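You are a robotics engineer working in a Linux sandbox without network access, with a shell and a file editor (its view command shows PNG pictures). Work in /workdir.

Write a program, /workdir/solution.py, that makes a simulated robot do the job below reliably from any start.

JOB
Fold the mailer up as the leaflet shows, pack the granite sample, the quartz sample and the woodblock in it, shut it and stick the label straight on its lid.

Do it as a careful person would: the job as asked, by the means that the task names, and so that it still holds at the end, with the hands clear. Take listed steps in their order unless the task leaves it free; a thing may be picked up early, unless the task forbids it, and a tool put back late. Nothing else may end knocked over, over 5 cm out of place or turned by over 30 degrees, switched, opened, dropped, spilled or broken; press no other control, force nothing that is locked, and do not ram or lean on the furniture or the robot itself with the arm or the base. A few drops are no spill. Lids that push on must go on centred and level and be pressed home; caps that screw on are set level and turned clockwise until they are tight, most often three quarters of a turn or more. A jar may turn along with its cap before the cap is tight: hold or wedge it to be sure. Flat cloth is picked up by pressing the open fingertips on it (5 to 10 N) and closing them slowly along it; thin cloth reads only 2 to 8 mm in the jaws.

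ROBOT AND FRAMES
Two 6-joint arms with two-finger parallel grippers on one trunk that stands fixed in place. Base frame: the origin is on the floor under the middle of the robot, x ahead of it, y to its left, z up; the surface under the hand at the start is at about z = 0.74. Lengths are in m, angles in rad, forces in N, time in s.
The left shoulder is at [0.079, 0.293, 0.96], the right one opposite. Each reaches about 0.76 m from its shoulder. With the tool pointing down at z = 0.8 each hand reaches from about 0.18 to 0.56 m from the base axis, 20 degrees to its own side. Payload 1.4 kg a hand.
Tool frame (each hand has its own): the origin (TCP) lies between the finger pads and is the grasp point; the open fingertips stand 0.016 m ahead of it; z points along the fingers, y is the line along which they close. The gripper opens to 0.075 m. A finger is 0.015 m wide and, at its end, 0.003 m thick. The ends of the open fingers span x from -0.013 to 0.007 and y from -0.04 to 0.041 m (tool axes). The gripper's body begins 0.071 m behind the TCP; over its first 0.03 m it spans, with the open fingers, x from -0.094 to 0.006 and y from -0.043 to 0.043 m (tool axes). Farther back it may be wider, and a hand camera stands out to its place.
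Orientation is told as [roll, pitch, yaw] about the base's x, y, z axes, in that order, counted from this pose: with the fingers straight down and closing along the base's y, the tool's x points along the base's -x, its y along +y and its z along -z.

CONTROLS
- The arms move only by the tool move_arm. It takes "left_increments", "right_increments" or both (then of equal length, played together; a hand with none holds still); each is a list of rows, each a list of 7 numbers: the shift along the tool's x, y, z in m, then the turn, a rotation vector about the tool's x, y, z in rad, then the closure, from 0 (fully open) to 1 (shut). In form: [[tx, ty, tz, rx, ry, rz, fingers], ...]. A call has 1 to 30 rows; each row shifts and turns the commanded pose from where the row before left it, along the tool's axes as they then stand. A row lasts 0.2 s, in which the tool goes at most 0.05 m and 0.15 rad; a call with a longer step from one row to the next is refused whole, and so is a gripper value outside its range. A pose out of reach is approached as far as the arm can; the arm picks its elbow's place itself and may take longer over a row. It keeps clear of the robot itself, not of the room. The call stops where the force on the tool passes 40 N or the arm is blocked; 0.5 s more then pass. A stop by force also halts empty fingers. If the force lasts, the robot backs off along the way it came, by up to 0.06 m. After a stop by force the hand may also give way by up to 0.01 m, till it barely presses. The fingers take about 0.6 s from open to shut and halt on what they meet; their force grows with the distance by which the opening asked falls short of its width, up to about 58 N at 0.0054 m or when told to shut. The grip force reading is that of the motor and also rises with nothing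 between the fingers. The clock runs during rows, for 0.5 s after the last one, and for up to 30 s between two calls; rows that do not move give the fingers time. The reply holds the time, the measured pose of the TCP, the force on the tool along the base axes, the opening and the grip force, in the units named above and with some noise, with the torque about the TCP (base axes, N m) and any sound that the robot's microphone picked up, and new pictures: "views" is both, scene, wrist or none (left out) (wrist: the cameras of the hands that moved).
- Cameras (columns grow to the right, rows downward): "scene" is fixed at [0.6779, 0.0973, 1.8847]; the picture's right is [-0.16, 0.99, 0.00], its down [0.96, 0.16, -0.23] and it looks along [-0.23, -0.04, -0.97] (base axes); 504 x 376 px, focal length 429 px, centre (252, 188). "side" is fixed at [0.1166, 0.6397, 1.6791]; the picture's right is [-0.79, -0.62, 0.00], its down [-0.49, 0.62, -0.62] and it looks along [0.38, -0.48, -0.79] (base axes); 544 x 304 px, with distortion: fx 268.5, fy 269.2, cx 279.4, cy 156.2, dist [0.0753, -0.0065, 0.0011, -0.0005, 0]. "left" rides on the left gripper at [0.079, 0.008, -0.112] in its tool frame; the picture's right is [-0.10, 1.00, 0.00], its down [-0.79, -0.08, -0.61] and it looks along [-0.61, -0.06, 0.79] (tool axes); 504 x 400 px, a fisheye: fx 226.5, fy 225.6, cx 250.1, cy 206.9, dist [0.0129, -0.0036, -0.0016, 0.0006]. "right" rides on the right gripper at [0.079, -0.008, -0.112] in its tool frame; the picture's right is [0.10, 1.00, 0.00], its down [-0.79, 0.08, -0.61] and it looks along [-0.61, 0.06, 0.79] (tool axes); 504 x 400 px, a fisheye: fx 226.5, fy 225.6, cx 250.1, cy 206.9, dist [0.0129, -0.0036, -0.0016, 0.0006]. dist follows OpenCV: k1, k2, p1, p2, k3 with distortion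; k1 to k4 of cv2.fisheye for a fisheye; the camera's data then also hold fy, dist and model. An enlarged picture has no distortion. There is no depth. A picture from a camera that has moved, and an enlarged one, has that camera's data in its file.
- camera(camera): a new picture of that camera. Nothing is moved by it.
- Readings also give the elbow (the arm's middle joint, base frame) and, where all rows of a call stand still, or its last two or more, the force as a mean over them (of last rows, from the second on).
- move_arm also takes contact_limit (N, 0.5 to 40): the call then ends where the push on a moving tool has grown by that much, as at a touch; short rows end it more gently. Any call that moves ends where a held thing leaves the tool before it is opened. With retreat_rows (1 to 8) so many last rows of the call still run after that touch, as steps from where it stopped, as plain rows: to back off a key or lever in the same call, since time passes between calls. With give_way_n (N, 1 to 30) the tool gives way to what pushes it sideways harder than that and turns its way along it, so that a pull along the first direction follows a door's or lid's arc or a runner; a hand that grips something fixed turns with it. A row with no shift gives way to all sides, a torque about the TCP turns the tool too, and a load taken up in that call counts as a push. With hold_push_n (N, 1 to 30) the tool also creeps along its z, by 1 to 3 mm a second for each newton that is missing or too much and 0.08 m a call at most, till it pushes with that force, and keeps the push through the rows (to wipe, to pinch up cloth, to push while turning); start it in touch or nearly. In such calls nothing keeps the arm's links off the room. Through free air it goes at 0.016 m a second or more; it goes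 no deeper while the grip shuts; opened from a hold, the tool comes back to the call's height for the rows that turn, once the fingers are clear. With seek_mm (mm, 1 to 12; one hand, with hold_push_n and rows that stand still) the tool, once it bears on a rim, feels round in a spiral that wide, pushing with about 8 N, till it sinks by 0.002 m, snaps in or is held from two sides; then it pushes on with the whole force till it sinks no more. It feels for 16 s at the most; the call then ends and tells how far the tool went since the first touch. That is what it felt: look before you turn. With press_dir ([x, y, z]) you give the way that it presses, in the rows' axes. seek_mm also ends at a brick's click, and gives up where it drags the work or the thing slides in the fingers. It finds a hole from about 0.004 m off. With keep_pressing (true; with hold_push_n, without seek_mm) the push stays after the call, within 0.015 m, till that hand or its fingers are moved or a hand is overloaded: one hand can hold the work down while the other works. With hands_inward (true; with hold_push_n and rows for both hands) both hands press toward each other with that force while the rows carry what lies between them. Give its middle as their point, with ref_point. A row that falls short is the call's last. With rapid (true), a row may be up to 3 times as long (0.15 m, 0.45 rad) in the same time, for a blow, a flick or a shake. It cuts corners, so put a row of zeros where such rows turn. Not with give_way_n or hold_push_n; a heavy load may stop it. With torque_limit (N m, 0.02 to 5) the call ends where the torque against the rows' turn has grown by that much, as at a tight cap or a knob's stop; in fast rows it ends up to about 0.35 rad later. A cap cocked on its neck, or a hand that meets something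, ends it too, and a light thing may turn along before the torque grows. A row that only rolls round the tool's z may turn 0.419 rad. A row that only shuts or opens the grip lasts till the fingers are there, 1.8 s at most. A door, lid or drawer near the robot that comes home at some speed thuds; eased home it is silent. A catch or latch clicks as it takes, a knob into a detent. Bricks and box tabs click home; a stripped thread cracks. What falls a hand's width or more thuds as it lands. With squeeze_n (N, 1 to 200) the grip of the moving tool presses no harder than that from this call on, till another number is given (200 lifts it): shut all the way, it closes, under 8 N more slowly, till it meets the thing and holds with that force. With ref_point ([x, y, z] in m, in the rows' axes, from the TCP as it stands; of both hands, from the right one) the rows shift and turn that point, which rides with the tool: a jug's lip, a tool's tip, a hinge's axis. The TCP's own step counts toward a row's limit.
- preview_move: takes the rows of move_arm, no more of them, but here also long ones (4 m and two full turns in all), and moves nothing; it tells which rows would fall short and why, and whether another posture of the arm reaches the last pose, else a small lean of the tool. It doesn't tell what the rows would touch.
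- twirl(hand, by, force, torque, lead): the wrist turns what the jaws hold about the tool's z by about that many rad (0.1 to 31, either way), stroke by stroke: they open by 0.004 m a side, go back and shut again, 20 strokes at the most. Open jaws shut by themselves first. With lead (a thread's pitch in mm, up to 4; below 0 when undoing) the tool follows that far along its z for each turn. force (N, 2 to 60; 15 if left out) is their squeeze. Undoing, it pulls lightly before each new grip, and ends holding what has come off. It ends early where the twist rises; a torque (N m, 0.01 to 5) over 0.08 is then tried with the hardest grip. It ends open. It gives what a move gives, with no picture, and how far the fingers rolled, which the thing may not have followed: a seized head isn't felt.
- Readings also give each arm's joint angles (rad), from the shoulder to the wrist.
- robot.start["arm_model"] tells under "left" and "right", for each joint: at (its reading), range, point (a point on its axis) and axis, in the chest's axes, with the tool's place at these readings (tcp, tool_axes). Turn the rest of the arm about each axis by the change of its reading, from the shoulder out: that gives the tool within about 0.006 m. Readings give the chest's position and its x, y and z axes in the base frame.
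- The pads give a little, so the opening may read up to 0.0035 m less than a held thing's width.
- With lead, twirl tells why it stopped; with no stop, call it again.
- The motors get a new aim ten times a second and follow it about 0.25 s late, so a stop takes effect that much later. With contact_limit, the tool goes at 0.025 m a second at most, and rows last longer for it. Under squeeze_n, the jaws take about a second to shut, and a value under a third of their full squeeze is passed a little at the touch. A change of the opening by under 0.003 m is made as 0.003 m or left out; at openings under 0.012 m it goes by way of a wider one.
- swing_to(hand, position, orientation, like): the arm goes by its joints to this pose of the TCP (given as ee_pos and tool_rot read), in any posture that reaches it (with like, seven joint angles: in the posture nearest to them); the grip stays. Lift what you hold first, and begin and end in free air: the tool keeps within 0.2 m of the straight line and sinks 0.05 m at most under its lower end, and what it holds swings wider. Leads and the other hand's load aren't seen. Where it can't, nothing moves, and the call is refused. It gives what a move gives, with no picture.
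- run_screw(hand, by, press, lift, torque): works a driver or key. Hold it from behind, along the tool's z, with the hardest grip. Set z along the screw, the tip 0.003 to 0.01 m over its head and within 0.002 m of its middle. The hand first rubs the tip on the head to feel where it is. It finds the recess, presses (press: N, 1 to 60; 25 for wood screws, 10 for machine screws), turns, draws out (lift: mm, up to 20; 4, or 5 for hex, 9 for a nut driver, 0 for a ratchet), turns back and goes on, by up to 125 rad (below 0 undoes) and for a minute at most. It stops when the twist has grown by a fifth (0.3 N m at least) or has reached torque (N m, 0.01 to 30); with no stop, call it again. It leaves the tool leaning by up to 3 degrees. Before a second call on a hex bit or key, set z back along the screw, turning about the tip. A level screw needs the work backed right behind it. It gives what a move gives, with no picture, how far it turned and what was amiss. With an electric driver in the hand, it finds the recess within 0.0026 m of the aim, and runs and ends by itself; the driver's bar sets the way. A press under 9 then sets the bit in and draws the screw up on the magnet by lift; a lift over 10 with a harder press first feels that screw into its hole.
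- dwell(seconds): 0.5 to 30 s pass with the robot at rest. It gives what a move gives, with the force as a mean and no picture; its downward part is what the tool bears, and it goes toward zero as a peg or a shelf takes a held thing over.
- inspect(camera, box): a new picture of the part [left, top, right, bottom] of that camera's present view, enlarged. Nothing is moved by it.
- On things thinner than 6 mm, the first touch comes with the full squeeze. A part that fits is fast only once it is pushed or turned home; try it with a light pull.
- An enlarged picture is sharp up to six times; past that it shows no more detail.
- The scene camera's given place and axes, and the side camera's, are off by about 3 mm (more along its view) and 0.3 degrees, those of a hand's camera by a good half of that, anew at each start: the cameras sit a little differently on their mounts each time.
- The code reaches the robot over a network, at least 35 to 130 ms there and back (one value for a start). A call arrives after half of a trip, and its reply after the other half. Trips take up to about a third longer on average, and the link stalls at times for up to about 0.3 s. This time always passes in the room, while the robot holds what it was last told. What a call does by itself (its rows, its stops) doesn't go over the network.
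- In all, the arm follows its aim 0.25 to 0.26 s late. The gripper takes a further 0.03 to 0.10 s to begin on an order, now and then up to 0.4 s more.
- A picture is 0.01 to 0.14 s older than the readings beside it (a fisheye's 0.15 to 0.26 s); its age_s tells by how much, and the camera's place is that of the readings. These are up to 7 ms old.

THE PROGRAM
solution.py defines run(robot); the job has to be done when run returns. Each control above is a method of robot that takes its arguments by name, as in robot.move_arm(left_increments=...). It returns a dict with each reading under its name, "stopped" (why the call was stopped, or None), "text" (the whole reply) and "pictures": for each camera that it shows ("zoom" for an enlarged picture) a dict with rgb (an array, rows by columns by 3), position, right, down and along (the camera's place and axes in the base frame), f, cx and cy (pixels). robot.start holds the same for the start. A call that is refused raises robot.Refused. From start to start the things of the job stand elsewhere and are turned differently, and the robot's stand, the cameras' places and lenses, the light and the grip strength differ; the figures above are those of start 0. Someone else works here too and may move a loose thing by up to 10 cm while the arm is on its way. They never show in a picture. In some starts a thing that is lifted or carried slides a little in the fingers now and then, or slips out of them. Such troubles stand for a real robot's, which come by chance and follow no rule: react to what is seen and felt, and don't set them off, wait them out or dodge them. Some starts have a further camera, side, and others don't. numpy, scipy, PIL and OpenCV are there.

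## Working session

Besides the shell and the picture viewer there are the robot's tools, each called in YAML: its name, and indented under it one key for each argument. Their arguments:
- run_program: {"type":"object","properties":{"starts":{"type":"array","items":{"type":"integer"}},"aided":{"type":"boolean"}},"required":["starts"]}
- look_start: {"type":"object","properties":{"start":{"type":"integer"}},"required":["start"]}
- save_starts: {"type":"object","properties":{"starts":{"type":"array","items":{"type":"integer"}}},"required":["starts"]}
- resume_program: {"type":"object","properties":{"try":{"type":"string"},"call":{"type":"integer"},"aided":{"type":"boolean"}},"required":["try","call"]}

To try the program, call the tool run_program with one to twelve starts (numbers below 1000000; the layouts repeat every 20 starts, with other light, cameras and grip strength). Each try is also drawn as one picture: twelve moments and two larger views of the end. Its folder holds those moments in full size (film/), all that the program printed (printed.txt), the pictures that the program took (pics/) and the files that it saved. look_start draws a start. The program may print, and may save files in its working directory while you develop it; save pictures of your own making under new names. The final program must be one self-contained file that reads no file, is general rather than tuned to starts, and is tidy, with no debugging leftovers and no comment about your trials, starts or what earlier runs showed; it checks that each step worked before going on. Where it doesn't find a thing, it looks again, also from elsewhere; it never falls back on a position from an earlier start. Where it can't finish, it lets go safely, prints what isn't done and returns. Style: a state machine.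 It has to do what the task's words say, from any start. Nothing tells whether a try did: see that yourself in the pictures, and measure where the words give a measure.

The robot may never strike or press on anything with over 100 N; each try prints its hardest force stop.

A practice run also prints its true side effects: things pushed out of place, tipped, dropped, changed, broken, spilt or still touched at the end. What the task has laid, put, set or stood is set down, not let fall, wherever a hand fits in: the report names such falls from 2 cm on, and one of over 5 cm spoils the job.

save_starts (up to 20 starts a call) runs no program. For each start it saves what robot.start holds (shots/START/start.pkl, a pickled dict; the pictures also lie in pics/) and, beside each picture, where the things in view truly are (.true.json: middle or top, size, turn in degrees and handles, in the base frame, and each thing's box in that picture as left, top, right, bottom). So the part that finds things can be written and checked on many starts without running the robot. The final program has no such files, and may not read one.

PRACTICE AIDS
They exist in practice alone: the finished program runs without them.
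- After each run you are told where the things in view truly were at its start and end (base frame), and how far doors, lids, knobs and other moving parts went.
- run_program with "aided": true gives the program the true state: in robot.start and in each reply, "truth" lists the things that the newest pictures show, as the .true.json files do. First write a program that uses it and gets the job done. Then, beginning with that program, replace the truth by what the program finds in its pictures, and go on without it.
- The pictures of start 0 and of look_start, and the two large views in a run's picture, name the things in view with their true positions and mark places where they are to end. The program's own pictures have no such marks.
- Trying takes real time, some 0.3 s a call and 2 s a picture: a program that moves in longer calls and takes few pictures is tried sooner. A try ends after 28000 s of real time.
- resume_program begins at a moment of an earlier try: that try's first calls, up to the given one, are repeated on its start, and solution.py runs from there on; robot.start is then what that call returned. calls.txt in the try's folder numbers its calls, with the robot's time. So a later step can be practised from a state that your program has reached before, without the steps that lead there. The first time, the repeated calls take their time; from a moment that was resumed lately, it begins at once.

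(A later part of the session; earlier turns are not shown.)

```bash
cd /workdir; ls; wc -l src/*.py dev.py tools/*.py
```

```text
dev.py
exp
old
pics
runs
shots
solution.py
src
start0
tools
view
   105 src/a_kin.py
    55 src/b_cam.py
   125 src/c_model.py
   133 src/d_track.py
   150 src/d_u_things.py
   320 src/e_rig.py
   117 src/g_work.py
   289 src/g_x_arrange.py
   242 src/h_fold.py
    51 src/i_pack.py
    99 src/j_lid.py
    99 src/k_label.py
   132 dev.py
    32 tools/body.py
     8 tools/build.py
    30 tools/cal.py
    61 tools/common.py
   104 tools/dry.py
    18 tools/geo.py
    19 tools/layouts.py
    14 tools/mont.py
    42 tools/plan.py
    41 tools/pose.py
    14 tools/see.py
    34 tools/swept.py
  2334 total
```

```bash
cd /workdir; cat src/a_kin.py src/b_cam.py src/c_model.py
```

```text
import itertools
import math
import re

import cv2
import numpy as np
from scipy.optimize import minimize
from scipy.spatial.transform import Rotation

DOWN = np.diag([-1.0, 1.0, -1.0])
EX, EY, EZ = np.eye(3)
SIDE = {"left": 1.0, "right": -1.0}
Q_LOW = np.array([-2.58309, -1.53589, 0.03491, -1.53589, 0.03491, -2.05949])
Q_HIGH = np.array([3.01942, 2.05949, 3.05433, 1.53589, 3.10669, 2.05949])
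Q_ZERO = np.array([0, 0, math.pi / 2, 0, math.pi / 2, 0])


def merit_of(option):
    return option[0]


def unit(v):
    v = np.asarray(v, float)
    return v / np.linalg.norm(v)


def rot(axis, angle):
    x, y, z = axis
    c, s = math.cos(angle), math.sin(angle)
    k = 1 - c
    return np.array([[c + x * x * k, x * y * k - z * s, x * z * k + y * s],
                     [x * y * k + z * s, c + y * y * k, y * z * k - x * s],
                     [x * z * k - y * s, y * z * k + x * s, c + z * z * k]])


def rotvec(R):
    return Rotation.from_matrix(R).as_rotvec()


def from_rotvec(v):
    a = np.linalg.norm(v)
    return rot(v / a, a) if a > 1e-12 else np.eye(3)


def from_rpy(rpy):
    return Rotation.from_euler("xyz", rpy).as_matrix() @ DOWN


def tool(heading, tilt=0.0, lean=0.0):
    """The tool pointing down with its bulk toward `heading`, tilted back from it and leaning to its right (degrees)."""
    return rot(EZ, math.radians(heading)) @ rot(EY, -math.radians(tilt)) @ rot(EX, math.radians(lean)) @ DOWN


def cos_sin(degrees):
    return math.cos(math.radians(degrees)), math.sin(math.radians(degrees))


def wrap(angle):
    return (angle + math.pi) % (2 * math.pi) - math.pi


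def chain(hand, q):
    """Joint points, joint axes and the tool's pose (base frame) for six joint angles."""
    s = SIDE[hand]
    points = np.array([[0.06, 0, 0], [0.08, 0, 0], [0.08, 0, 0.264], [0.325, 0, 0.324],
                       [0.399, 0, 0.324], [0.4343, 0, 0.324], [0.5654, 0, 0.28]])
    axes = np.array([[0, 0, -s], [0, 1, 0], [0, 1, 0], [0, 1, 0], [0, 0, s], [-s, 0, 0]], float)
    R, p = np.eye(3), np.array([0.06, 0.3 * s, 0.96])
    P, A = [], []
    for j in range(6):
        P.append(p)
        A.append(R @ axes[j])
        R = R @ rot(axes[j], q[j] - Q_ZERO[j])
        p = p + R @ (points[j + 1] - points[j])
    return np.array(P), np.array(A), p, R @ np.array([[0, 0, 1.0], [0, 1, 0], [-1, 0, 0]])


def solve_arm(hand, p, R):
    """The elbow-up joint angles for a tool pose. Out of reach, the elbow comes out bent the wrong way."""
    s = SIDE[hand]
    z = R[:, 2]
    w = p - 0.044 * R[:, 0] - 0.1664 * z - np.array([0.06, 0.3 * s, 0.96])
    turn = math.atan2(w[1], w[0])
    B = rot(EZ, -turn)
    w, z, y = B @ w, B @ z, B @ R[:, 1]
    pitch = math.atan2(-z[2], z[0])
    if pitch < -math.pi / 2:
        pitch += 2 * math.pi
    swing = math.asin(max(-1.0, min(1.0, z[1])))
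    y = (rot(EY, pitch) @ rot(EZ, swing)).T @ y
    roll = math.atan2(y[2], y[1])
    x, h = w[0] - 0.02 - 0.074 * math.cos(pitch), w[2] + 0.074 * math.sin(pitch)
    upper, fore, d = 0.264, math.hypot(0.245, 0.06), math.hypot(x, h)
    c = (d * d - upper * upper - fore * fore) / (2 * upper * fore)
    bend = math.acos(max(c, -1)) if c < 1 else 1 - c
    q2 = math.atan2(x, h) - math.atan2(fore * math.sin(bend), upper + fore * math.cos(bend))
    q3 = bend + math.atan2(0.06, 0.245)
    q4 = pitch - q2 - (q3 - math.pi / 2)
    return np.array([-s * turn, q2, q3, q4, math.pi / 2 + s * swing, -s * roll])


def margin(hand, p, R, offsets=0.0):
    """How far (rad) the nearest joint stays from its stop at this pose; below 0 it is out of reach."""
    q = solve_arm(hand, p, R)
    return float(min((q - offsets - Q_LOW).min(), (Q_HIGH - q + offsets).min(), q[2] - 0.3))


class Picture:
    """One camera picture with its projection."""

    def __init__(self, data):
        self.rgb = np.asarray(data["rgb"])
        self.position = np.array(data["position"], float)
        self.axes = np.array([data["right"], data["down"], data["along"]], float)
        self.f = np.array([data["f"], data.get("fy", data["f"])], float)
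        self.centre = np.array([data["cx"], data["cy"]], float) - 0.5
        self.dist = np.array(data.get("dist", [0] * 5), float)
        self.model = data.get("model", "pinhole")

    def project(self, points):
        c = (np.asarray(points, float) - self.position) @ self.axes.T
        x, y, z = c[..., 0], c[..., 1], c[..., 2]
        k = self.dist
        if self.model == "fisheye":
            r = np.maximum(np.hypot(x, y), 1e-9)
            t = np.arctan2(r, z)
            t2 = t * t
            s = t * (1 + t2 * (k[0] + t2 * (k[1] + t2 * (k[2] + t2 * k[3])))) / r
            x, y = x * s, y * s
        else:
            z = np.maximum(z, 1e-3)
            x, y = x / z, y / z
            r2 = np.minimum(x * x + y * y, 4.0)
            s = 1 + r2 * (k[0] + r2 * (k[1] + r2 * k[4]))
            x, y = (x * s + 2 * k[2] * x * y + k[3] * (r2 + 2 * x * x),
                    y * s + 2 * k[3] * x * y + k[2] * (r2 + 2 * y * y))
        return np.stack([x, y], -1) * self.f + self.centre

    def rays(self, pixels):
        n = (np.asarray(pixels, float).reshape(-1, 2) - self.centre) / self.f
        k = self.dist
        if self.model == "fisheye":
            d = np.maximum(np.hypot(n[:, 0], n[:, 1]), 1e-9)
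            t = d.copy()
            for _ in range(8):
                t2 = t * t
                t = d / (1 + t2 * (k[0] + t2 * (k[1] + t2 * (k[2] + t2 * k[3]))))
            c = np.c_[n * (np.sin(t) / d)[:, None], np.cos(t)]
        else:
            n = cv2.undistortPoints(n[:, None], np.eye(3), k)[:, 0]
            c = np.c_[n, np.ones(len(n))]
        return c @ self.axes

    def on_level(self, pixels, z):
        r = self.rays(pixels)
        return self.position + r * ((z - self.position[2]) / r[:, 2])[:, None]

    def sample(self, points, image=None):
        uv = self.project(points).astype(np.float32)
        return cv2.remap(self.rgb if image is None else image, uv[..., 0], uv[..., 1], cv2.INTER_LINEAR)

MM = 0.001
TABLE = 0.74
CARD = 3.0


def mirrored(half):
    return half + [(-u, v) for u, v in half[::-1] if u]


def cut_pattern():
    """The blank's panels: parent, a point on the crease, the way out from it, and the outline (mm, lying flat).

    u runs to the mailer's right, v from its front wall to its lid. Left and right are those of a person before it."""
    ear = [(99.8, 62.5), (151, 62.5), (155, 66.5), (155, 104), (130, 118.5), (99.8, 120.5)]
    panels = {
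        "floor": (None, (0, 0), (0, 0), mirrored([(103.3, -59), (103.3, 59)])),
        "front": ("floor", (0, -59), (0, -1),
                  mirrored([(0, -111), (5.5, -112.5), (9.5, -116.5), (11, -122), (99.8, -122), (99.8, -59)])),
        "back": ("floor", (0, 59), (0, 1), mirrored([(99.8, 59), (99.8, 122)])),
        "lid": ("back", (0, 122), (0, 1), mirrored([(92, 122), (92, 236.4)])),
        "tuck": ("lid", (0, 236.4), (0, 1),
                 mirrored([(87.5, 236.4), (87.5, 272), (86, 280), (81, 287.5), (74, 292.5), (65, 294)]))}
    for side, s in (("left", -1), ("right", 1)):
        for name, parent, outline in (
                ("front ear", "front", [(u, -v) for u, v in ear]),
                ("back ear", "back", ear),
                ("outer", "floor", [(103.3, -59), (110, -60.5), (166.3, -60.5), (166.3, 60.5), (110, 60.5), (103.3, 59)]),
                ("top", side + " outer", [(166.3, -56.5), (173.2, -56.5), (173.2, 56.5), (166.3, 56.5)]),
                ("inner", side + " top", [(173.2, -56.5), (234.5, -53.5), (234.5, -42), (237.5, -41), (237.5, -21),
                                          (234.5, -20), (234.5, 20), (237.5, 21), (237.5, 41), (234.5, 42),
                                          (234.5, 53.5), (173.2, 56.5)]),
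                ("wing", "lid", [(92, 125), (100, 126.5), (110, 131), (120, 139), (130, 150), (138, 161),
                                 (146.5, 174), (146.5, 211.5), (92, 230)])):
            panels[side + " " + name] = (parent, (s * outline[0][0], 0), (s, 0), [(s * u, v) for u, v in outline])
    return panels


PANELS = cut_pattern()
NAMES = list(PANELS)
SLOTS = [[(a * u, b * v) for u, v in ((94.5, 18.5), (94.5, 43.5), (99.2, 43.5), (99.2, 18.5))]
         for a in (-1, 1) for b in (-1, 1)]


def pattern_map():
    """The flat blank as a picture of panel numbers, four pixels to the millimetre."""
    image = np.full((1800, 2000), 255, np.uint8)
    for number, outline in [(i, PANELS[n][3]) for i, n in enumerate(NAMES)] + [(255, s) for s in SLOTS]:
        cv2.fillPoly(image, [np.round((np.array(outline) + (250, 140)) * 4).astype(np.int32)], number)
    return image


PATTERN = pattern_map()


def panel_at(uv):
    """The number of the panel at these places (mm) of the flat blank, 255 beside it."""
    ij = np.clip(np.nan_to_num(np.round((uv + (250, 140)) * 4)), 0, (1999, 1799)).astype(int)
    return PATTERN[ij[..., 1], ij[..., 0]]


def rim_samples(spacing=3.0):
    """Points along every panel's outline: panel number, place (mm) and outward direction."""
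    out = []
    for number, outline in [(i, PANELS[n][3]) for i, n in enumerate(NAMES)] + [(0, s) for s in SLOTS]:
        corners = np.array(outline, float)
        for a, b in zip(corners, np.roll(corners, -1, 0)):
            length = np.linalg.norm(b - a)
            normal = np.array([b[1] - a[1], a[0] - b[0]]) / length
            if panel_at((a + b) / 2 - 0.8 * normal) != number:
                normal = -normal
            count = int(length / spacing - 0.4)
            out += [(number, *(a + (b - a) * (k + 1) / (count + 1)), *normal) for k in range(count)]
    out = np.array(out)
    return out[:, 0].astype(int), out[:, 1:3], out[:, 3:5]


RIM_PANEL, RIM_PLACE, RIM_OUT = rim_samples()


def lineage(name):
    return [] if name == "floor" else lineage(PANELS[name][0]) + [name]


class Mailer:
    """Where the mailer's floor lies and how far (degrees) each panel is folded."""

    def __init__(self, p, R, angles=None):
        self.p, self.R = np.array(p, float), np.array(R, float)
        self.angles = dict.fromkeys(NAMES[1:], 0.0)
        self.angles.update(angles or {})

    @classmethod
    def lying(cls, x, y, yaw, angles=None):
        return cls((x, y, TABLE), rot(EZ, yaw), angles)

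    @property
    def yaw(self):
        return math.atan2(self.R[1, 0], self.R[0, 0])

    def folded(self, angles):
        return Mailer(self.p, self.R, {**self.angles, **angles})

    def at(self, u, v, z):
        return self.p + self.R @ np.array([u, v, z]) * MM

    def frames(self):
        """For each panel the turn and shift that take its flat middle plane (m) into the base frame."""
        frames = {"floor": (self.R, self.at(0, 0, CARD / 2))}
        for name in NAMES[1:]:
            parent, crease, out, _ = PANELS[name]
            R, p = frames[parent]
            turned = R @ rot((out[1], -out[0], 0), math.radians(self.angles[name]))
            frames[name] = (turned, p + (R - turned)[:, :2] @ crease * MM)
        return frames

    def covers(self, origin, rays):
        """Which panel each ray meets first (255 for none), and after what length."""
        nearest, depth = np.full(len(rays), 255), np.full(len(rays), np.inf)
        for number, (R, p) in enumerate(self.frames().values()):
            o, d = (origin - p) @ R / MM, rays @ R
            length = -o[2] / np.where(np.abs(d[:, 2]) < 1e-9, 1e-9, d[:, 2])
            hit = (panel_at(o[:2] + length[:, None] * d[:, :2]) == number) & (length > 0) & (length * MM < depth)
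            nearest[hit], depth[hit] = number, length[hit] * MM
        return nearest, depth
```

```bash
cd /workdir; cat src/d_track.py src/e_rig.py
```

```text
WARMTH_GAP = 0.73


class View(Picture):
    """A picture with its pixels sorted into card (tone near 1) and table (tone near 0)."""

    def __init__(self, data):
        super().__init__(data)
        smooth = cv2.GaussianBlur(self.rgb.astype(np.float32), (0, 0), 0.9)
        warmth = np.log((smooth[..., 0] + 4) / (smooth[..., 2] + 4))
        levels = np.arange(-0.7, 1.0, 0.01)
        counts = np.histogram(warmth[smooth.max(-1) > 35], np.r_[levels, 1.0])[0].astype(np.float32)
        counts = np.sqrt(cv2.GaussianBlur(counts[None], (0, 0), 4)[0] + 1)
        table = levels[15 + np.argmax(counts[15:75] * counts[88:148])]
        self.red = smooth[..., 0]
        self.tone = ((warmth - table) / WARMTH_GAP).astype(np.float32)
        self.tone[smooth.max(-1) < 14] = 0.5

    def read(self, image, pixels, outside=0.5):
        pixels = pixels.astype(np.float32)
        return cv2.remap(image, pixels[..., 0], pixels[..., 1], cv2.INTER_LINEAR, borderValue=outside)


def outline_points(view, mailer):
    """The points of the mailer's outline in this view: panel, place, pixel, and the picture's outward direction."""
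    frames = list(mailer.frames().values())
    R, p = np.array([f[0] for f in frames])[RIM_PANEL], np.array([f[1] for f in frames])[RIM_PANEL]
    middle = p + np.einsum("nij,nj->ni", R[:, :, :2], RIM_PLACE) * MM
    out = np.einsum("nij,nj->ni", R[:, :, :2], RIM_OUT)
    sight = middle - view.position
    sight /= np.linalg.norm(sight, axis=1)[:, None]
    facing = np.einsum("ni,ni->n", R[:, :, 2], sight)
    points = middle - np.sign(facing)[:, None] * R[:, :, 2] * CARD / 2 * MM
    pixels = view.project(points)
    along = view.project(points + np.cross(R[:, :, 2], out) * MM) - pixels
    across = along[:, ::-1] * (1, -1) / np.maximum(np.linalg.norm(along, axis=1), 1e-9)[:, None]
    across *= np.sign(((view.project(points + out * MM) - pixels) * across).sum(1))[:, None]
    height, width = view.red.shape
    keep = (np.abs(facing) > 0.15) & (sight @ view.axes[2] > 0.3)
    keep &= ((pixels > 4) & (pixels < (width - 5, height - 5))).all(1)
    for beyond in (1.0, 3.2):
        keep[keep] = mailer.covers(view.position, middle[keep] + out[keep] * beyond * MM - view.position)[0] == 255
    return RIM_PANEL[keep], points[keep], pixels[keep], across[keep]


def find_edges(view, pixels, across, reach):
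    """How far (px) outward from each pixel the card gives way to the table; nan where it does not."""
    steps = np.arange(-reach - 4, reach + 8.0)
    line = pixels[:, None] + across[:, None] * steps[:, None]
    red, tone = view.read(view.red, line, 0), view.read(view.tone, line)
    n = len(steps) - 11
    drop = (red[:, 2:n + 4] - red[:, 4:n + 6]) / (red[:, 1:n + 3] + 10)
    before, here, after = drop[:, :-2], drop[:, 1:-1], drop[:, 2:]
    table = np.min([tone[:, 4 + k:4 + k + n] for k in range(1, 7)], 0) < 0.25
    good = (here >= before) & (here > after) & (here > 0.07) & (tone[:, 2:2 + n] > 0.72) & table
    place = steps[4:4 + n] + 0.5 * (before - after) / np.minimum(before - 2 * here + after, -1e-6)
    best = np.argmax(np.where(good, here / (1 + np.abs(place) / reach) ** 2, 0), 1)
    rows = np.arange(len(pixels))
    return np.where(good[rows, best], place[rows, best], np.nan)


def fit_mailer(view, guess, doubt, loose=None, reaches=(24, 16, 10, 6, 4, 3, 3)):
    """Lays the mailer's outline on the picture's.

    doubt: the covariance of the guess's shift and turn; loose: how unsure some creases are (degrees).
    Returns the mailer, what the picture tells of its pose (6 x 6) and how many points of the outline agree."""
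    loose = loose or {}
    prior = np.diag(np.r_[np.zeros(6), 1 / np.radians(list(loose.values())) ** 2])
    prior[:6, :6] = np.linalg.inv(doubt)
    x, mailer, told, agreeing = np.zeros(len(prior)), guess, np.zeros_like(prior), 0
    for reach in reaches:
        panel, points, pixels, across = outline_points(view, mailer)
        miss = find_edges(view, pixels, across, reach) if len(pixels) else np.zeros(0)
        seen = np.isfinite(miss)
        if seen.sum() < 12:
            return guess, np.zeros((6, 6)), 0
        panel, points, pixels, across, miss = panel[seen], points[seen], pixels[seen], across[seen], miss[seen]
        slope = np.stack([((view.project(points + e * 1e-5) - pixels) * across).sum(1) / 1e-5 for e in np.eye(3)], 1)
        J = [*slope.T, *np.cross(points - mailer.p, slope).T]
        frames = mailer.frames()
        for name in loose:
            (R, p), (_, crease, out, _) = frames[name], PANELS[name]
            carried = np.array([name in lineage(n) for n in NAMES])[panel]
            J.append(carried * (np.cross(points - p - R[:, :2] @ crease * MM, slope) @ R @ (out[1], -out[0], 0)))
        J, step = np.array(J).T, np.zeros(len(x))
        for scale in np.geomspace(reach, max(reach / 6, 0.7), 5):
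            weight = 1 / (1 + ((miss - J @ step) / scale) ** 2) ** 2
            told = J.T @ (J * weight[:, None]) / (2 * scale) ** 2
            step = np.linalg.solve(told + prior, J.T @ (weight * miss) / (2 * scale) ** 2 - prior @ x)
        x += step
        turn = from_rotvec(x[3:6])
        mailer = Mailer(guess.p + x[:3], turn @ guess.R,
                        {**guess.angles, **{n: guess.angles[n] + math.degrees(a) for n, a in zip(loose, x[6:])}})
        agreeing = int((np.abs(miss - J @ step) < 1.2).sum())
    if loose:
        told = told[:6, :6] - told[:6, 6:] @ np.linalg.solve((told + prior)[6:, 6:], told[6:, :6])
    return mailer, told, agreeing


def table_map(view, image, low, high, cell, z=TABLE, outside=0.5):
    """The picture laid out on a level plane: rows run along x, columns along y."""
    x, y = np.meshgrid(np.arange(low[0], high[0], cell), np.arange(low[1], high[1], cell), indexing="ij")
    return view.read(image, view.project(np.stack([x, y, np.full_like(x, z)], -1)), outside)


def search_blank(view):
    """The flat blank anywhere on the table, or None."""
    cell, low, half = 0.005, np.array([-0.1, -0.6]), 0.32
    tone = table_map(view, view.tone, low, (1.0, 0.85), cell)
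    evidence = (tone > 0.7).astype(np.float32) - (tone < 0.3)
    offsets = np.stack(np.meshgrid(*[np.arange(-half, half + 1e-6, cell)] * 2, indexing="ij"), -1) / MM
    best = (-np.inf,)
    for yaw in np.radians(np.arange(0, 360, 4)):
        inside = (panel_at(offsets @ rot(EZ, yaw)[:2, :2]) != 255).astype(np.float32)
        score = cv2.matchTemplate(evidence, 2 * inside - cv2.dilate(inside, np.ones((9, 9))), cv2.TM_CCORR)
        _, top, _, (j, i) = cv2.minMaxLoc(score)
        best = max(best, (top / inside.sum(), *(low + half + np.array([i, j]) * cell), yaw))
    mailer, _, agreeing = fit_mailer(view, Mailer.lying(*best[1:]), lying_doubt(0.01, 0.06), reaches=(6, 4, 3, 3))
    return Mailer.lying(*mailer.p[:2], mailer.yaw) if best[0] > 0.6 and agreeing > 120 else None


def lying_doubt(shift, turn):
    return np.diag([shift, shift, 1e-5, 1e-5, 1e-5, turn]) ** 2


def near_edge(view):
    """The x of the table's edge before the robot."""
    cell, first = 0.001, 0.12
    tone = np.clip(table_map(view, view.tone, (first, -0.45), (0.42, 0.5), cell), -0.1, 0.45)
    step = np.percentile(tone[:-8] - tone[8:], 55, axis=1)
    weight = np.maximum(step - 0.6 * step.max(), 0) * (np.abs(np.arange(len(step)) - step.argmax()) < 10)
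    return first + cell * (4 + weight @ np.arange(len(step)) / weight.sum())

TIP = 0.016
OPEN = 0.075
STIFFNESS = np.array([88.0, 78.0, 82.0, 10.5, 10.2, 10.5])
FLEX = np.array([0.0026, 0.0007, 0.0013, 0.007, 0.008, 0.0126])
FRICTION = np.radians([0.15, 0.4, 0.45, 0.35, 0.2, 0.15])
NO_PUSH = np.zeros(3)


class Trouble(Exception):
    """A step could not be carried out as planned."""


def cross_matrix(v):
    return np.cross(np.eye(3), v)


def hand_skin():
    """Points on the hand (tool frame, fingers shut), and which finger's opening moves each of them."""
    points = [(x, side * y, h, side) for h, back, thick in ((0, 5, 2), (12, 16, 5), (30, 33, 9), (52, 54, 19), (68, 94, 26))
              for x in np.linspace(-back, 7, 2 + back // 18) for y in (0, thick) for side in (-1, 1)]
    points += [(x, y, h, 0) for x in np.linspace(-96, 7, 6) for y in np.linspace(-43, 43, 5) for h in (80, 105)]
    points += [(30 * c - 44, 30 * s, h, 0) for c, s in map(cos_sin, range(0, 360, 45)) for h in (125, 145, 165)]
    points += [(x, y, h, 0) for x in (20, 45, 72, 104) for y in (-19, 19) for h in (122, 154)]
    points = np.array(points, float)
    return np.c_[points[:, :2] * MM, TIP - points[:, 2] * MM], points[:, 3]


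SKIN, SKIN_FINGER = hand_skin()
TRUNK = Box((0, 0, 0), (0.28, 0.8, 0.07), 0.83)


class Arm:
    """One arm: how it truly stands for its readings, and what to command for a wanted pose and push.

    An aim is a dict: `at`, the place of the fingertips (of one of them with `pad` = +-1); `tool`, the tool's axes;
    `gap`, the opening; `push`, the force that the tips are to exert."""

    def __init__(self, hand, reading):
        self.hand = hand
        self.home = solve_arm(hand, np.array([0.38, 0.3 * SIDE[hand], 0.85]), DOWN)
        self.set_errors(np.zeros(15))
        self.reading, self.aim = reading, {"pad": 0, "push": NO_PUSH, "gap": reading[hand + "_width"]}
        self.let_be()
        (p, R), camera = self.commanded, Picture(reading["pictures"][hand])
        self.camera = R.T @ (camera.position - p), camera.axes @ R

    def set_errors(self, errors):
        """The joints' offsets, the camera's shift and turn on its mount, and the tool's shift at the home pose."""
        self.offsets, self.mount = errors[:6], errors[6:12]
        self.shift = errors[12:] + chain(self.hand, self.home)[2] - chain(self.hand, self.home + self.offsets)[2]

    def let_be(self):
        """Takes the present pose as the commanded one, as the robot does after a stop."""
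        self.commanded = self.read_pose
        self.aim = {**self.aim, "at": self.tip, "tool": self.pose[1], "push": NO_PUSH}
        self.drag = np.zeros(6)

    @property
    def read_pose(self):
        return np.array(self.reading[self.hand + "_ee_pos"]), from_rpy(self.reading[self.hand + "_tool_rot"])

    @property
    def angles(self):
        """The joint readings; the tool's pose tells them more steadily, except near a straight elbow."""
        read, q = np.delete(np.array(self.reading[self.hand + "_joint angles"]), 2), solve_arm(self.hand, *self.read_pose)
        return q if np.abs(q - read).max() < 0.03 else read

    @property
    def width(self):
        return self.reading[self.hand + "_width"]

    @property
    def push(self):
        return -np.array(self.reading.get(self.hand + "_mean force", self.reading[self.hand + "_wrist_force"]))

    @property
    def true_angles(self):
        points, axes, p, _ = chain(self.hand, self.angles)
        load = self.push if np.any(self.aim["push"]) else NO_PUSH
        return self.angles + self.offsets - FLEX * (np.cross(axes, p - points) @ load)

    @property
    def pose(self):
        _, _, p, R = chain(self.hand, self.true_angles)
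        return p + self.shift, R

    @property
    def tip(self):
        p, R = self.pose
        return p + R @ self.tip_offset(self.aim)

    @staticmethod
    def tip_offset(aim):
        return np.array([0, aim["pad"] * aim["gap"] / 2, TIP])

    def tcp(self, aim):
        return aim["at"] - aim["tool"] @ self.tip_offset(aim), aim["tool"]

    def joints(self, aim):
        p, R = self.tcp(aim)
        return solve_arm(self.hand, p - self.shift, R)

    def eased(self, aim):
        """The aim with the tool turned about its tips just so far that the joints stay off their stops."""
        def room(R):
            p, _ = self.tcp({**aim, "tool": R})
            return margin(self.hand, p - self.shift, R, self.offsets)

        R = aim["tool"]
        for _ in range(40):
            if room(R) > 0.04:
                break
            R = max((R @ rot(axis, turn) for axis in np.eye(3) for turn in (-0.01, 0.01)), key=room)
        return {**aim, "tool": R}

    def steps(self, way):
        """The aims of a way, one for each row. `pace` (m) and `rows` in a waypoint slow its stretch down."""
        a, out = self.aim, []
        for point in way:
            b = {key: point.get(key, a[key]) for key in a}
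            a = {**a, "pad": b["pad"], "at": self.tcp(a)[0] + a["tool"] @ self.tip_offset({**a, "pad": b["pad"]})}
            b["at"] = point.get("at", a["at"])
            turn = rotvec(a["tool"].T @ b["tool"])
            if np.linalg.norm(turn) > 2:
                turn = max(turn, turn - 2 * math.pi * unit(turn), key=lambda t: margin(
                    self.hand, (self.tcp(a)[0] + self.tcp(b)[0]) / 2, a["tool"] @ from_rotvec(t / 2)))
            first, last = self.joints(a), self.joints(b)
            count = math.ceil(max(point.get("rows", 1), np.linalg.norm(b["at"] - a["at"]) / point.get("pace", 0.03),
                                  np.linalg.norm(turn) / 0.12, np.linalg.norm(b["push"] - a["push"]) / 6,
                                  np.abs(last - first).max() / 0.14,
                                  abs(b["gap"] - a["gap"]) / 0.025) - 1e-9)
            for t in np.arange(1, count + 1) / count:
                out.append({**{key: a[key] + (b[key] - a[key]) * t for key in ("at", "gap", "push")},
                            "tool": a["tool"] @ from_rotvec(turn * t), "pad": b["pad"]})
            a = b
        return out

    def leeway(self, aim, boxes=()):
        """How far (m) the arm stays from the boxes and the trunk at this aim; ten degrees to a joint's stop count as 0.01."""
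        p, R = self.tcp(aim)
        room = margin(self.hand, p, R) / 17.5
        if room <= 0:
            return room
        joints = chain(self.hand, solve_arm(self.hand, p, R))[0]
        arm = np.r_[np.linspace(joints[2], joints[3], 6), joints[4:]]
        skin = p + (SKIN + np.outer(SKIN_FINGER, EY) * aim["gap"] / 2) @ R.T
        return min(room, *(min(box.distance(skin).min(), box.distance(arm).min() - 0.045) for box in (TRUNK, *boxes)))

    def commands(self, aims):
        """The poses to command for these aims, with the joints' offsets, give and friction allowed for."""
        out, drag = [], self.drag
        last = self.joints(self.aim)
        for aim in map(self.eased, aims):
            q = self.joints(aim)
            if q[2] < 0.1:
                raise Trouble(f"the {self.hand} hand does not reach there")
            points, axes, _, _ = chain(self.hand, q)
            torque = np.cross(axes, aim["at"] - self.shift - points) @ aim["push"]
            drag = np.clip(drag + (q - last) / 0.006, -1, 1)
            wanted = q - self.offsets + torque * (1 / STIFFNESS + FLEX) + drag * FRICTION
            out.append((chain(self.hand, np.clip(wanted, Q_LOW + 0.03, Q_HIGH - 0.03))[2:], drag, aim))
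            last = q
        return out

    def place_view(self, view, q):
        """Puts a hand camera's view where it truly was at these joint readings; returns how the errors move it."""
        points, axes, p, R = chain(self.hand, q + self.offsets)
        place = p + R @ (self.camera[0] + self.mount[:3])
        view.position, view.axes = place + self.shift, self.camera[1] @ from_rotvec(self.mount[3:]).T @ R.T
        home_points, home_axes, home, _ = chain(self.hand, self.home + self.offsets)
        moves = np.cross(axes, place - points) - np.cross(home_axes, home - home_points)
        return np.block([[moves.T, R, np.zeros((3, 3)), np.eye(3)], [axes.T, np.zeros((3, 3)), R, np.zeros((3, 3))]])


class Rig:
    """The robot's two arms and its cameras, all in the true base frame."""

    def __init__(self, robot):
        self.robot = robot
        self.arms = {hand: Arm(hand, robot.start) for hand in SIDE}
        self.scene_error = np.zeros(6)
        self.scene = None
        self.clicks = 0

    def take(self, reading):
        self.clicks += str(reading.get("heard")).count("click")
        for arm in self.arms.values():
            arm.reading = reading

    def rows_for(self, aims):
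        """The robot's rows for the hands' aims: for each hand the numbers, the commanded pose, the drag and the aim."""
        rows, poses = [], {hand: self.arms[hand].commanded for hand in aims}
        for plan in zip(*(self.arms[hand].commands(a) for hand, a in aims.items())):
            plan = dict(zip(aims, plan))
            steps = {hand: (plan[hand][0][0] - p, rotvec(R.T @ plan[hand][0][1])) for hand, (p, R) in poses.items()}
            parts = 1 + int(max(max(np.linalg.norm(s) / 0.049, np.linalg.norm(t) / 0.148) for s, t in steps.values()))
            for _ in range(parts):
                row = {}
                for hand, (shift, turn) in steps.items():
                    (p, R), (_, drag, aim) = poses[hand], plan[hand]
                    poses[hand] = p + shift / parts, R @ from_rotvec(turn / parts)
                    numbers = [*(R.T @ shift / parts), *(turn / parts), np.clip(1 - aim["gap"] / OPEN, 0, 1)]
                    row[hand] = [float(n) for n in numbers], poses[hand], drag, aim
                rows.append(row)
        return rows

    def move(self, ways, rest=0, carrying=False, **options):
        """Plays the hands' ways together, then `rest` rows that stand still. Returns False if it was stopped.

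        Card that passes out of the jaws stops the robot as a lost load does; unless `carrying`, the move goes on."""
        aims = {hand: self.arms[hand].steps(way) for hand, way in ways.items()}
        count = max(map(len, aims.values())) + rest
        rows = self.rows_for({hand: a + a[-1:] * (count - len(a)) for hand, a in aims.items()})
        while rows:
            size = math.ceil(len(rows) / math.ceil(len(rows) / 30))
            chunk, rows = rows[:size], rows[size:]
            try:
                reply = self.robot.move_arm(**{h + "_increments": [r[h][0] for r in chunk] for h in chunk[0]}, **options)
            except self.robot.Refused as refusal:
                raise Trouble(f"a move was refused: {refusal}")
            self.take(reply)
            lost = re.search(r"row (\d+).*left the tool", reply["text"])
            if lost and not carrying:
                rows = chunk[min(int(lost[1]), len(chunk) - 1):] + rows
                for arm in self.arms.values():
                    arm.commanded = arm.read_pose
                rows = self.rows_for({hand: [row[hand][3] if hand in row else arm.aim for row in rows]
                                      for hand, arm in self.arms.items()})
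                continue
            for hand, (_, *state) in chunk[-1].items():
                self.arms[hand].commanded, self.arms[hand].drag, self.arms[hand].aim = state
            if reply["stopped"] or "out of reach" in reply["text"]:
                for hand in SIDE if reply["stopped"] else chunk[0]:
                    self.arms[hand].let_be()
                return False
        return True

    def go(self, ways, rest=0, **options):
        """A move that has to run to its end."""
        if not self.move(ways, rest, **options):
            raise Trouble("a move was stopped on its way")

    def wait(self, seconds):
        self.take(self.robot.dwell(seconds=seconds))

    def snap(self, hand):
        """A picture of a hand's camera, taken with the arm at rest, and the joint readings that place it."""
        arm = self.arms[hand]
        for _ in range(3):
            (p, R), view = arm.read_pose, View(self.robot.camera(camera=hand)["pictures"][hand])
            if np.linalg.norm(p + R @ arm.camera[0] - view.position) < 0.004:
                break
            self.wait(0.6)
        return view, arm.true_angles - arm.offsets

    def look(self, hand):
        view, q = self.snap(hand)
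        self.arms[hand].place_view(view, q)
        return view

    def place_scene(self, view):
        view.position = view.nominal[0] + self.scene_error[:3]
        view.axes = view.nominal[1] @ from_rotvec(self.scene_error[3:]).T
        return view

    def overview(self, around=None, half=0.3):
        """A picture of the scene camera, enlarged around a place if one is given."""
        if around is None or self.scene is None:
            view = self.scene = View(self.robot.camera(camera="scene")["pictures"]["scene"])
        else:
            height, width = self.scene.red.shape
            size = half * self.scene.f[0] / np.linalg.norm(around - self.scene.position) * np.array([width / height, 1])
            middle = self.scene.project(around)
            box = np.clip(np.r_[middle - size, middle + size], 0, [width, height] * 2)
            view = View(self.robot.inspect(camera="scene", box=[int(b) for b in box])["pictures"]["zoom"])
        view.nominal = view.position, view.axes
        return self.place_scene(view)

    def calibrate(self, shots, scene, blank):
        """Finds the arms' and the cameras' errors from pictures of the flat blank.

        Returns the blank and how many pictures the worse of the two hands has added."""
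        arm_spread = np.r_[np.radians([0.7, 0.6, 0.7, 2.8, 2.2, 2.4]), [0.0016] * 3, [0.003] * 3, [0.003] * 3]
        prior = np.diag(1 / np.r_[arm_spread, arm_spread, [0.003] * 3, [0.004] * 3, 0.03, 0.03, 0.1] ** 2)
        noise = np.diag([0.0008] * 3 + [0.003] * 3) ** 2
        x, doubt, used = np.zeros(39), np.linalg.inv(prior), []
        start = np.array([*blank.p[:2], blank.yaw])
        for searches in ([(40, 28, 18, 12, 8, 5, 3), (16, 10, 6, 4, 3)], [(24, 14, 8, 5, 3), (8, 5, 3)], [(6, 4, 3, 3)]):
            knowledge, pull, used = prior.copy(), -prior @ x, []
            for hand, view, q in [("scene", scene, None)] + shots:
                H = np.zeros((6, 39))
                if hand == "scene":
                    self.place_scene(view)
                    H[:, 30:36] = np.eye(6)
                else:
                    first = 15 * list(SIDE).index(hand)
                    H[:, first:first + 15] = self.arms[hand].place_view(view, q)
                H[:3] -= cross_matrix(blank.p - view.position) @ H[3:]
                H = -H
                H[[0, 1, 5], [36, 37, 38]] = 1
                spread = H @ doubt @ H.T + noise
                seen, told, agreeing = max((fit_mailer(view, blank, 4 * spread, reaches=r) for r in searches),
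                                           key=lambda fit: fit[2])
                miss = np.r_[seen.p - blank.p, rotvec(seen.R @ blank.R.T)]
                blur = np.linalg.inv(told + np.eye(6))
                if agreeing >= 130:
                    weight = np.linalg.inv(blur + noise) / (1 + miss @ np.linalg.solve(blur + spread, miss) / 20)
                    knowledge += H.T @ weight @ H
                    pull += H.T @ weight @ miss
                    used.append(hand)
            doubt = np.linalg.inv(knowledge)
            x = x + doubt @ pull
            for arm, errors in zip(self.arms.values(), (x[:15], x[15:30])):
                arm.set_errors(errors)
            self.scene_error = x[30:36]
            blank = Mailer.lying(*(start + x[36:]))
        for arm in self.arms.values():
            arm.aim = {**arm.aim, "at": arm.tip, "tool": arm.pose[1]}
        return blank, min(used.count(hand) for hand in SIDE)
```

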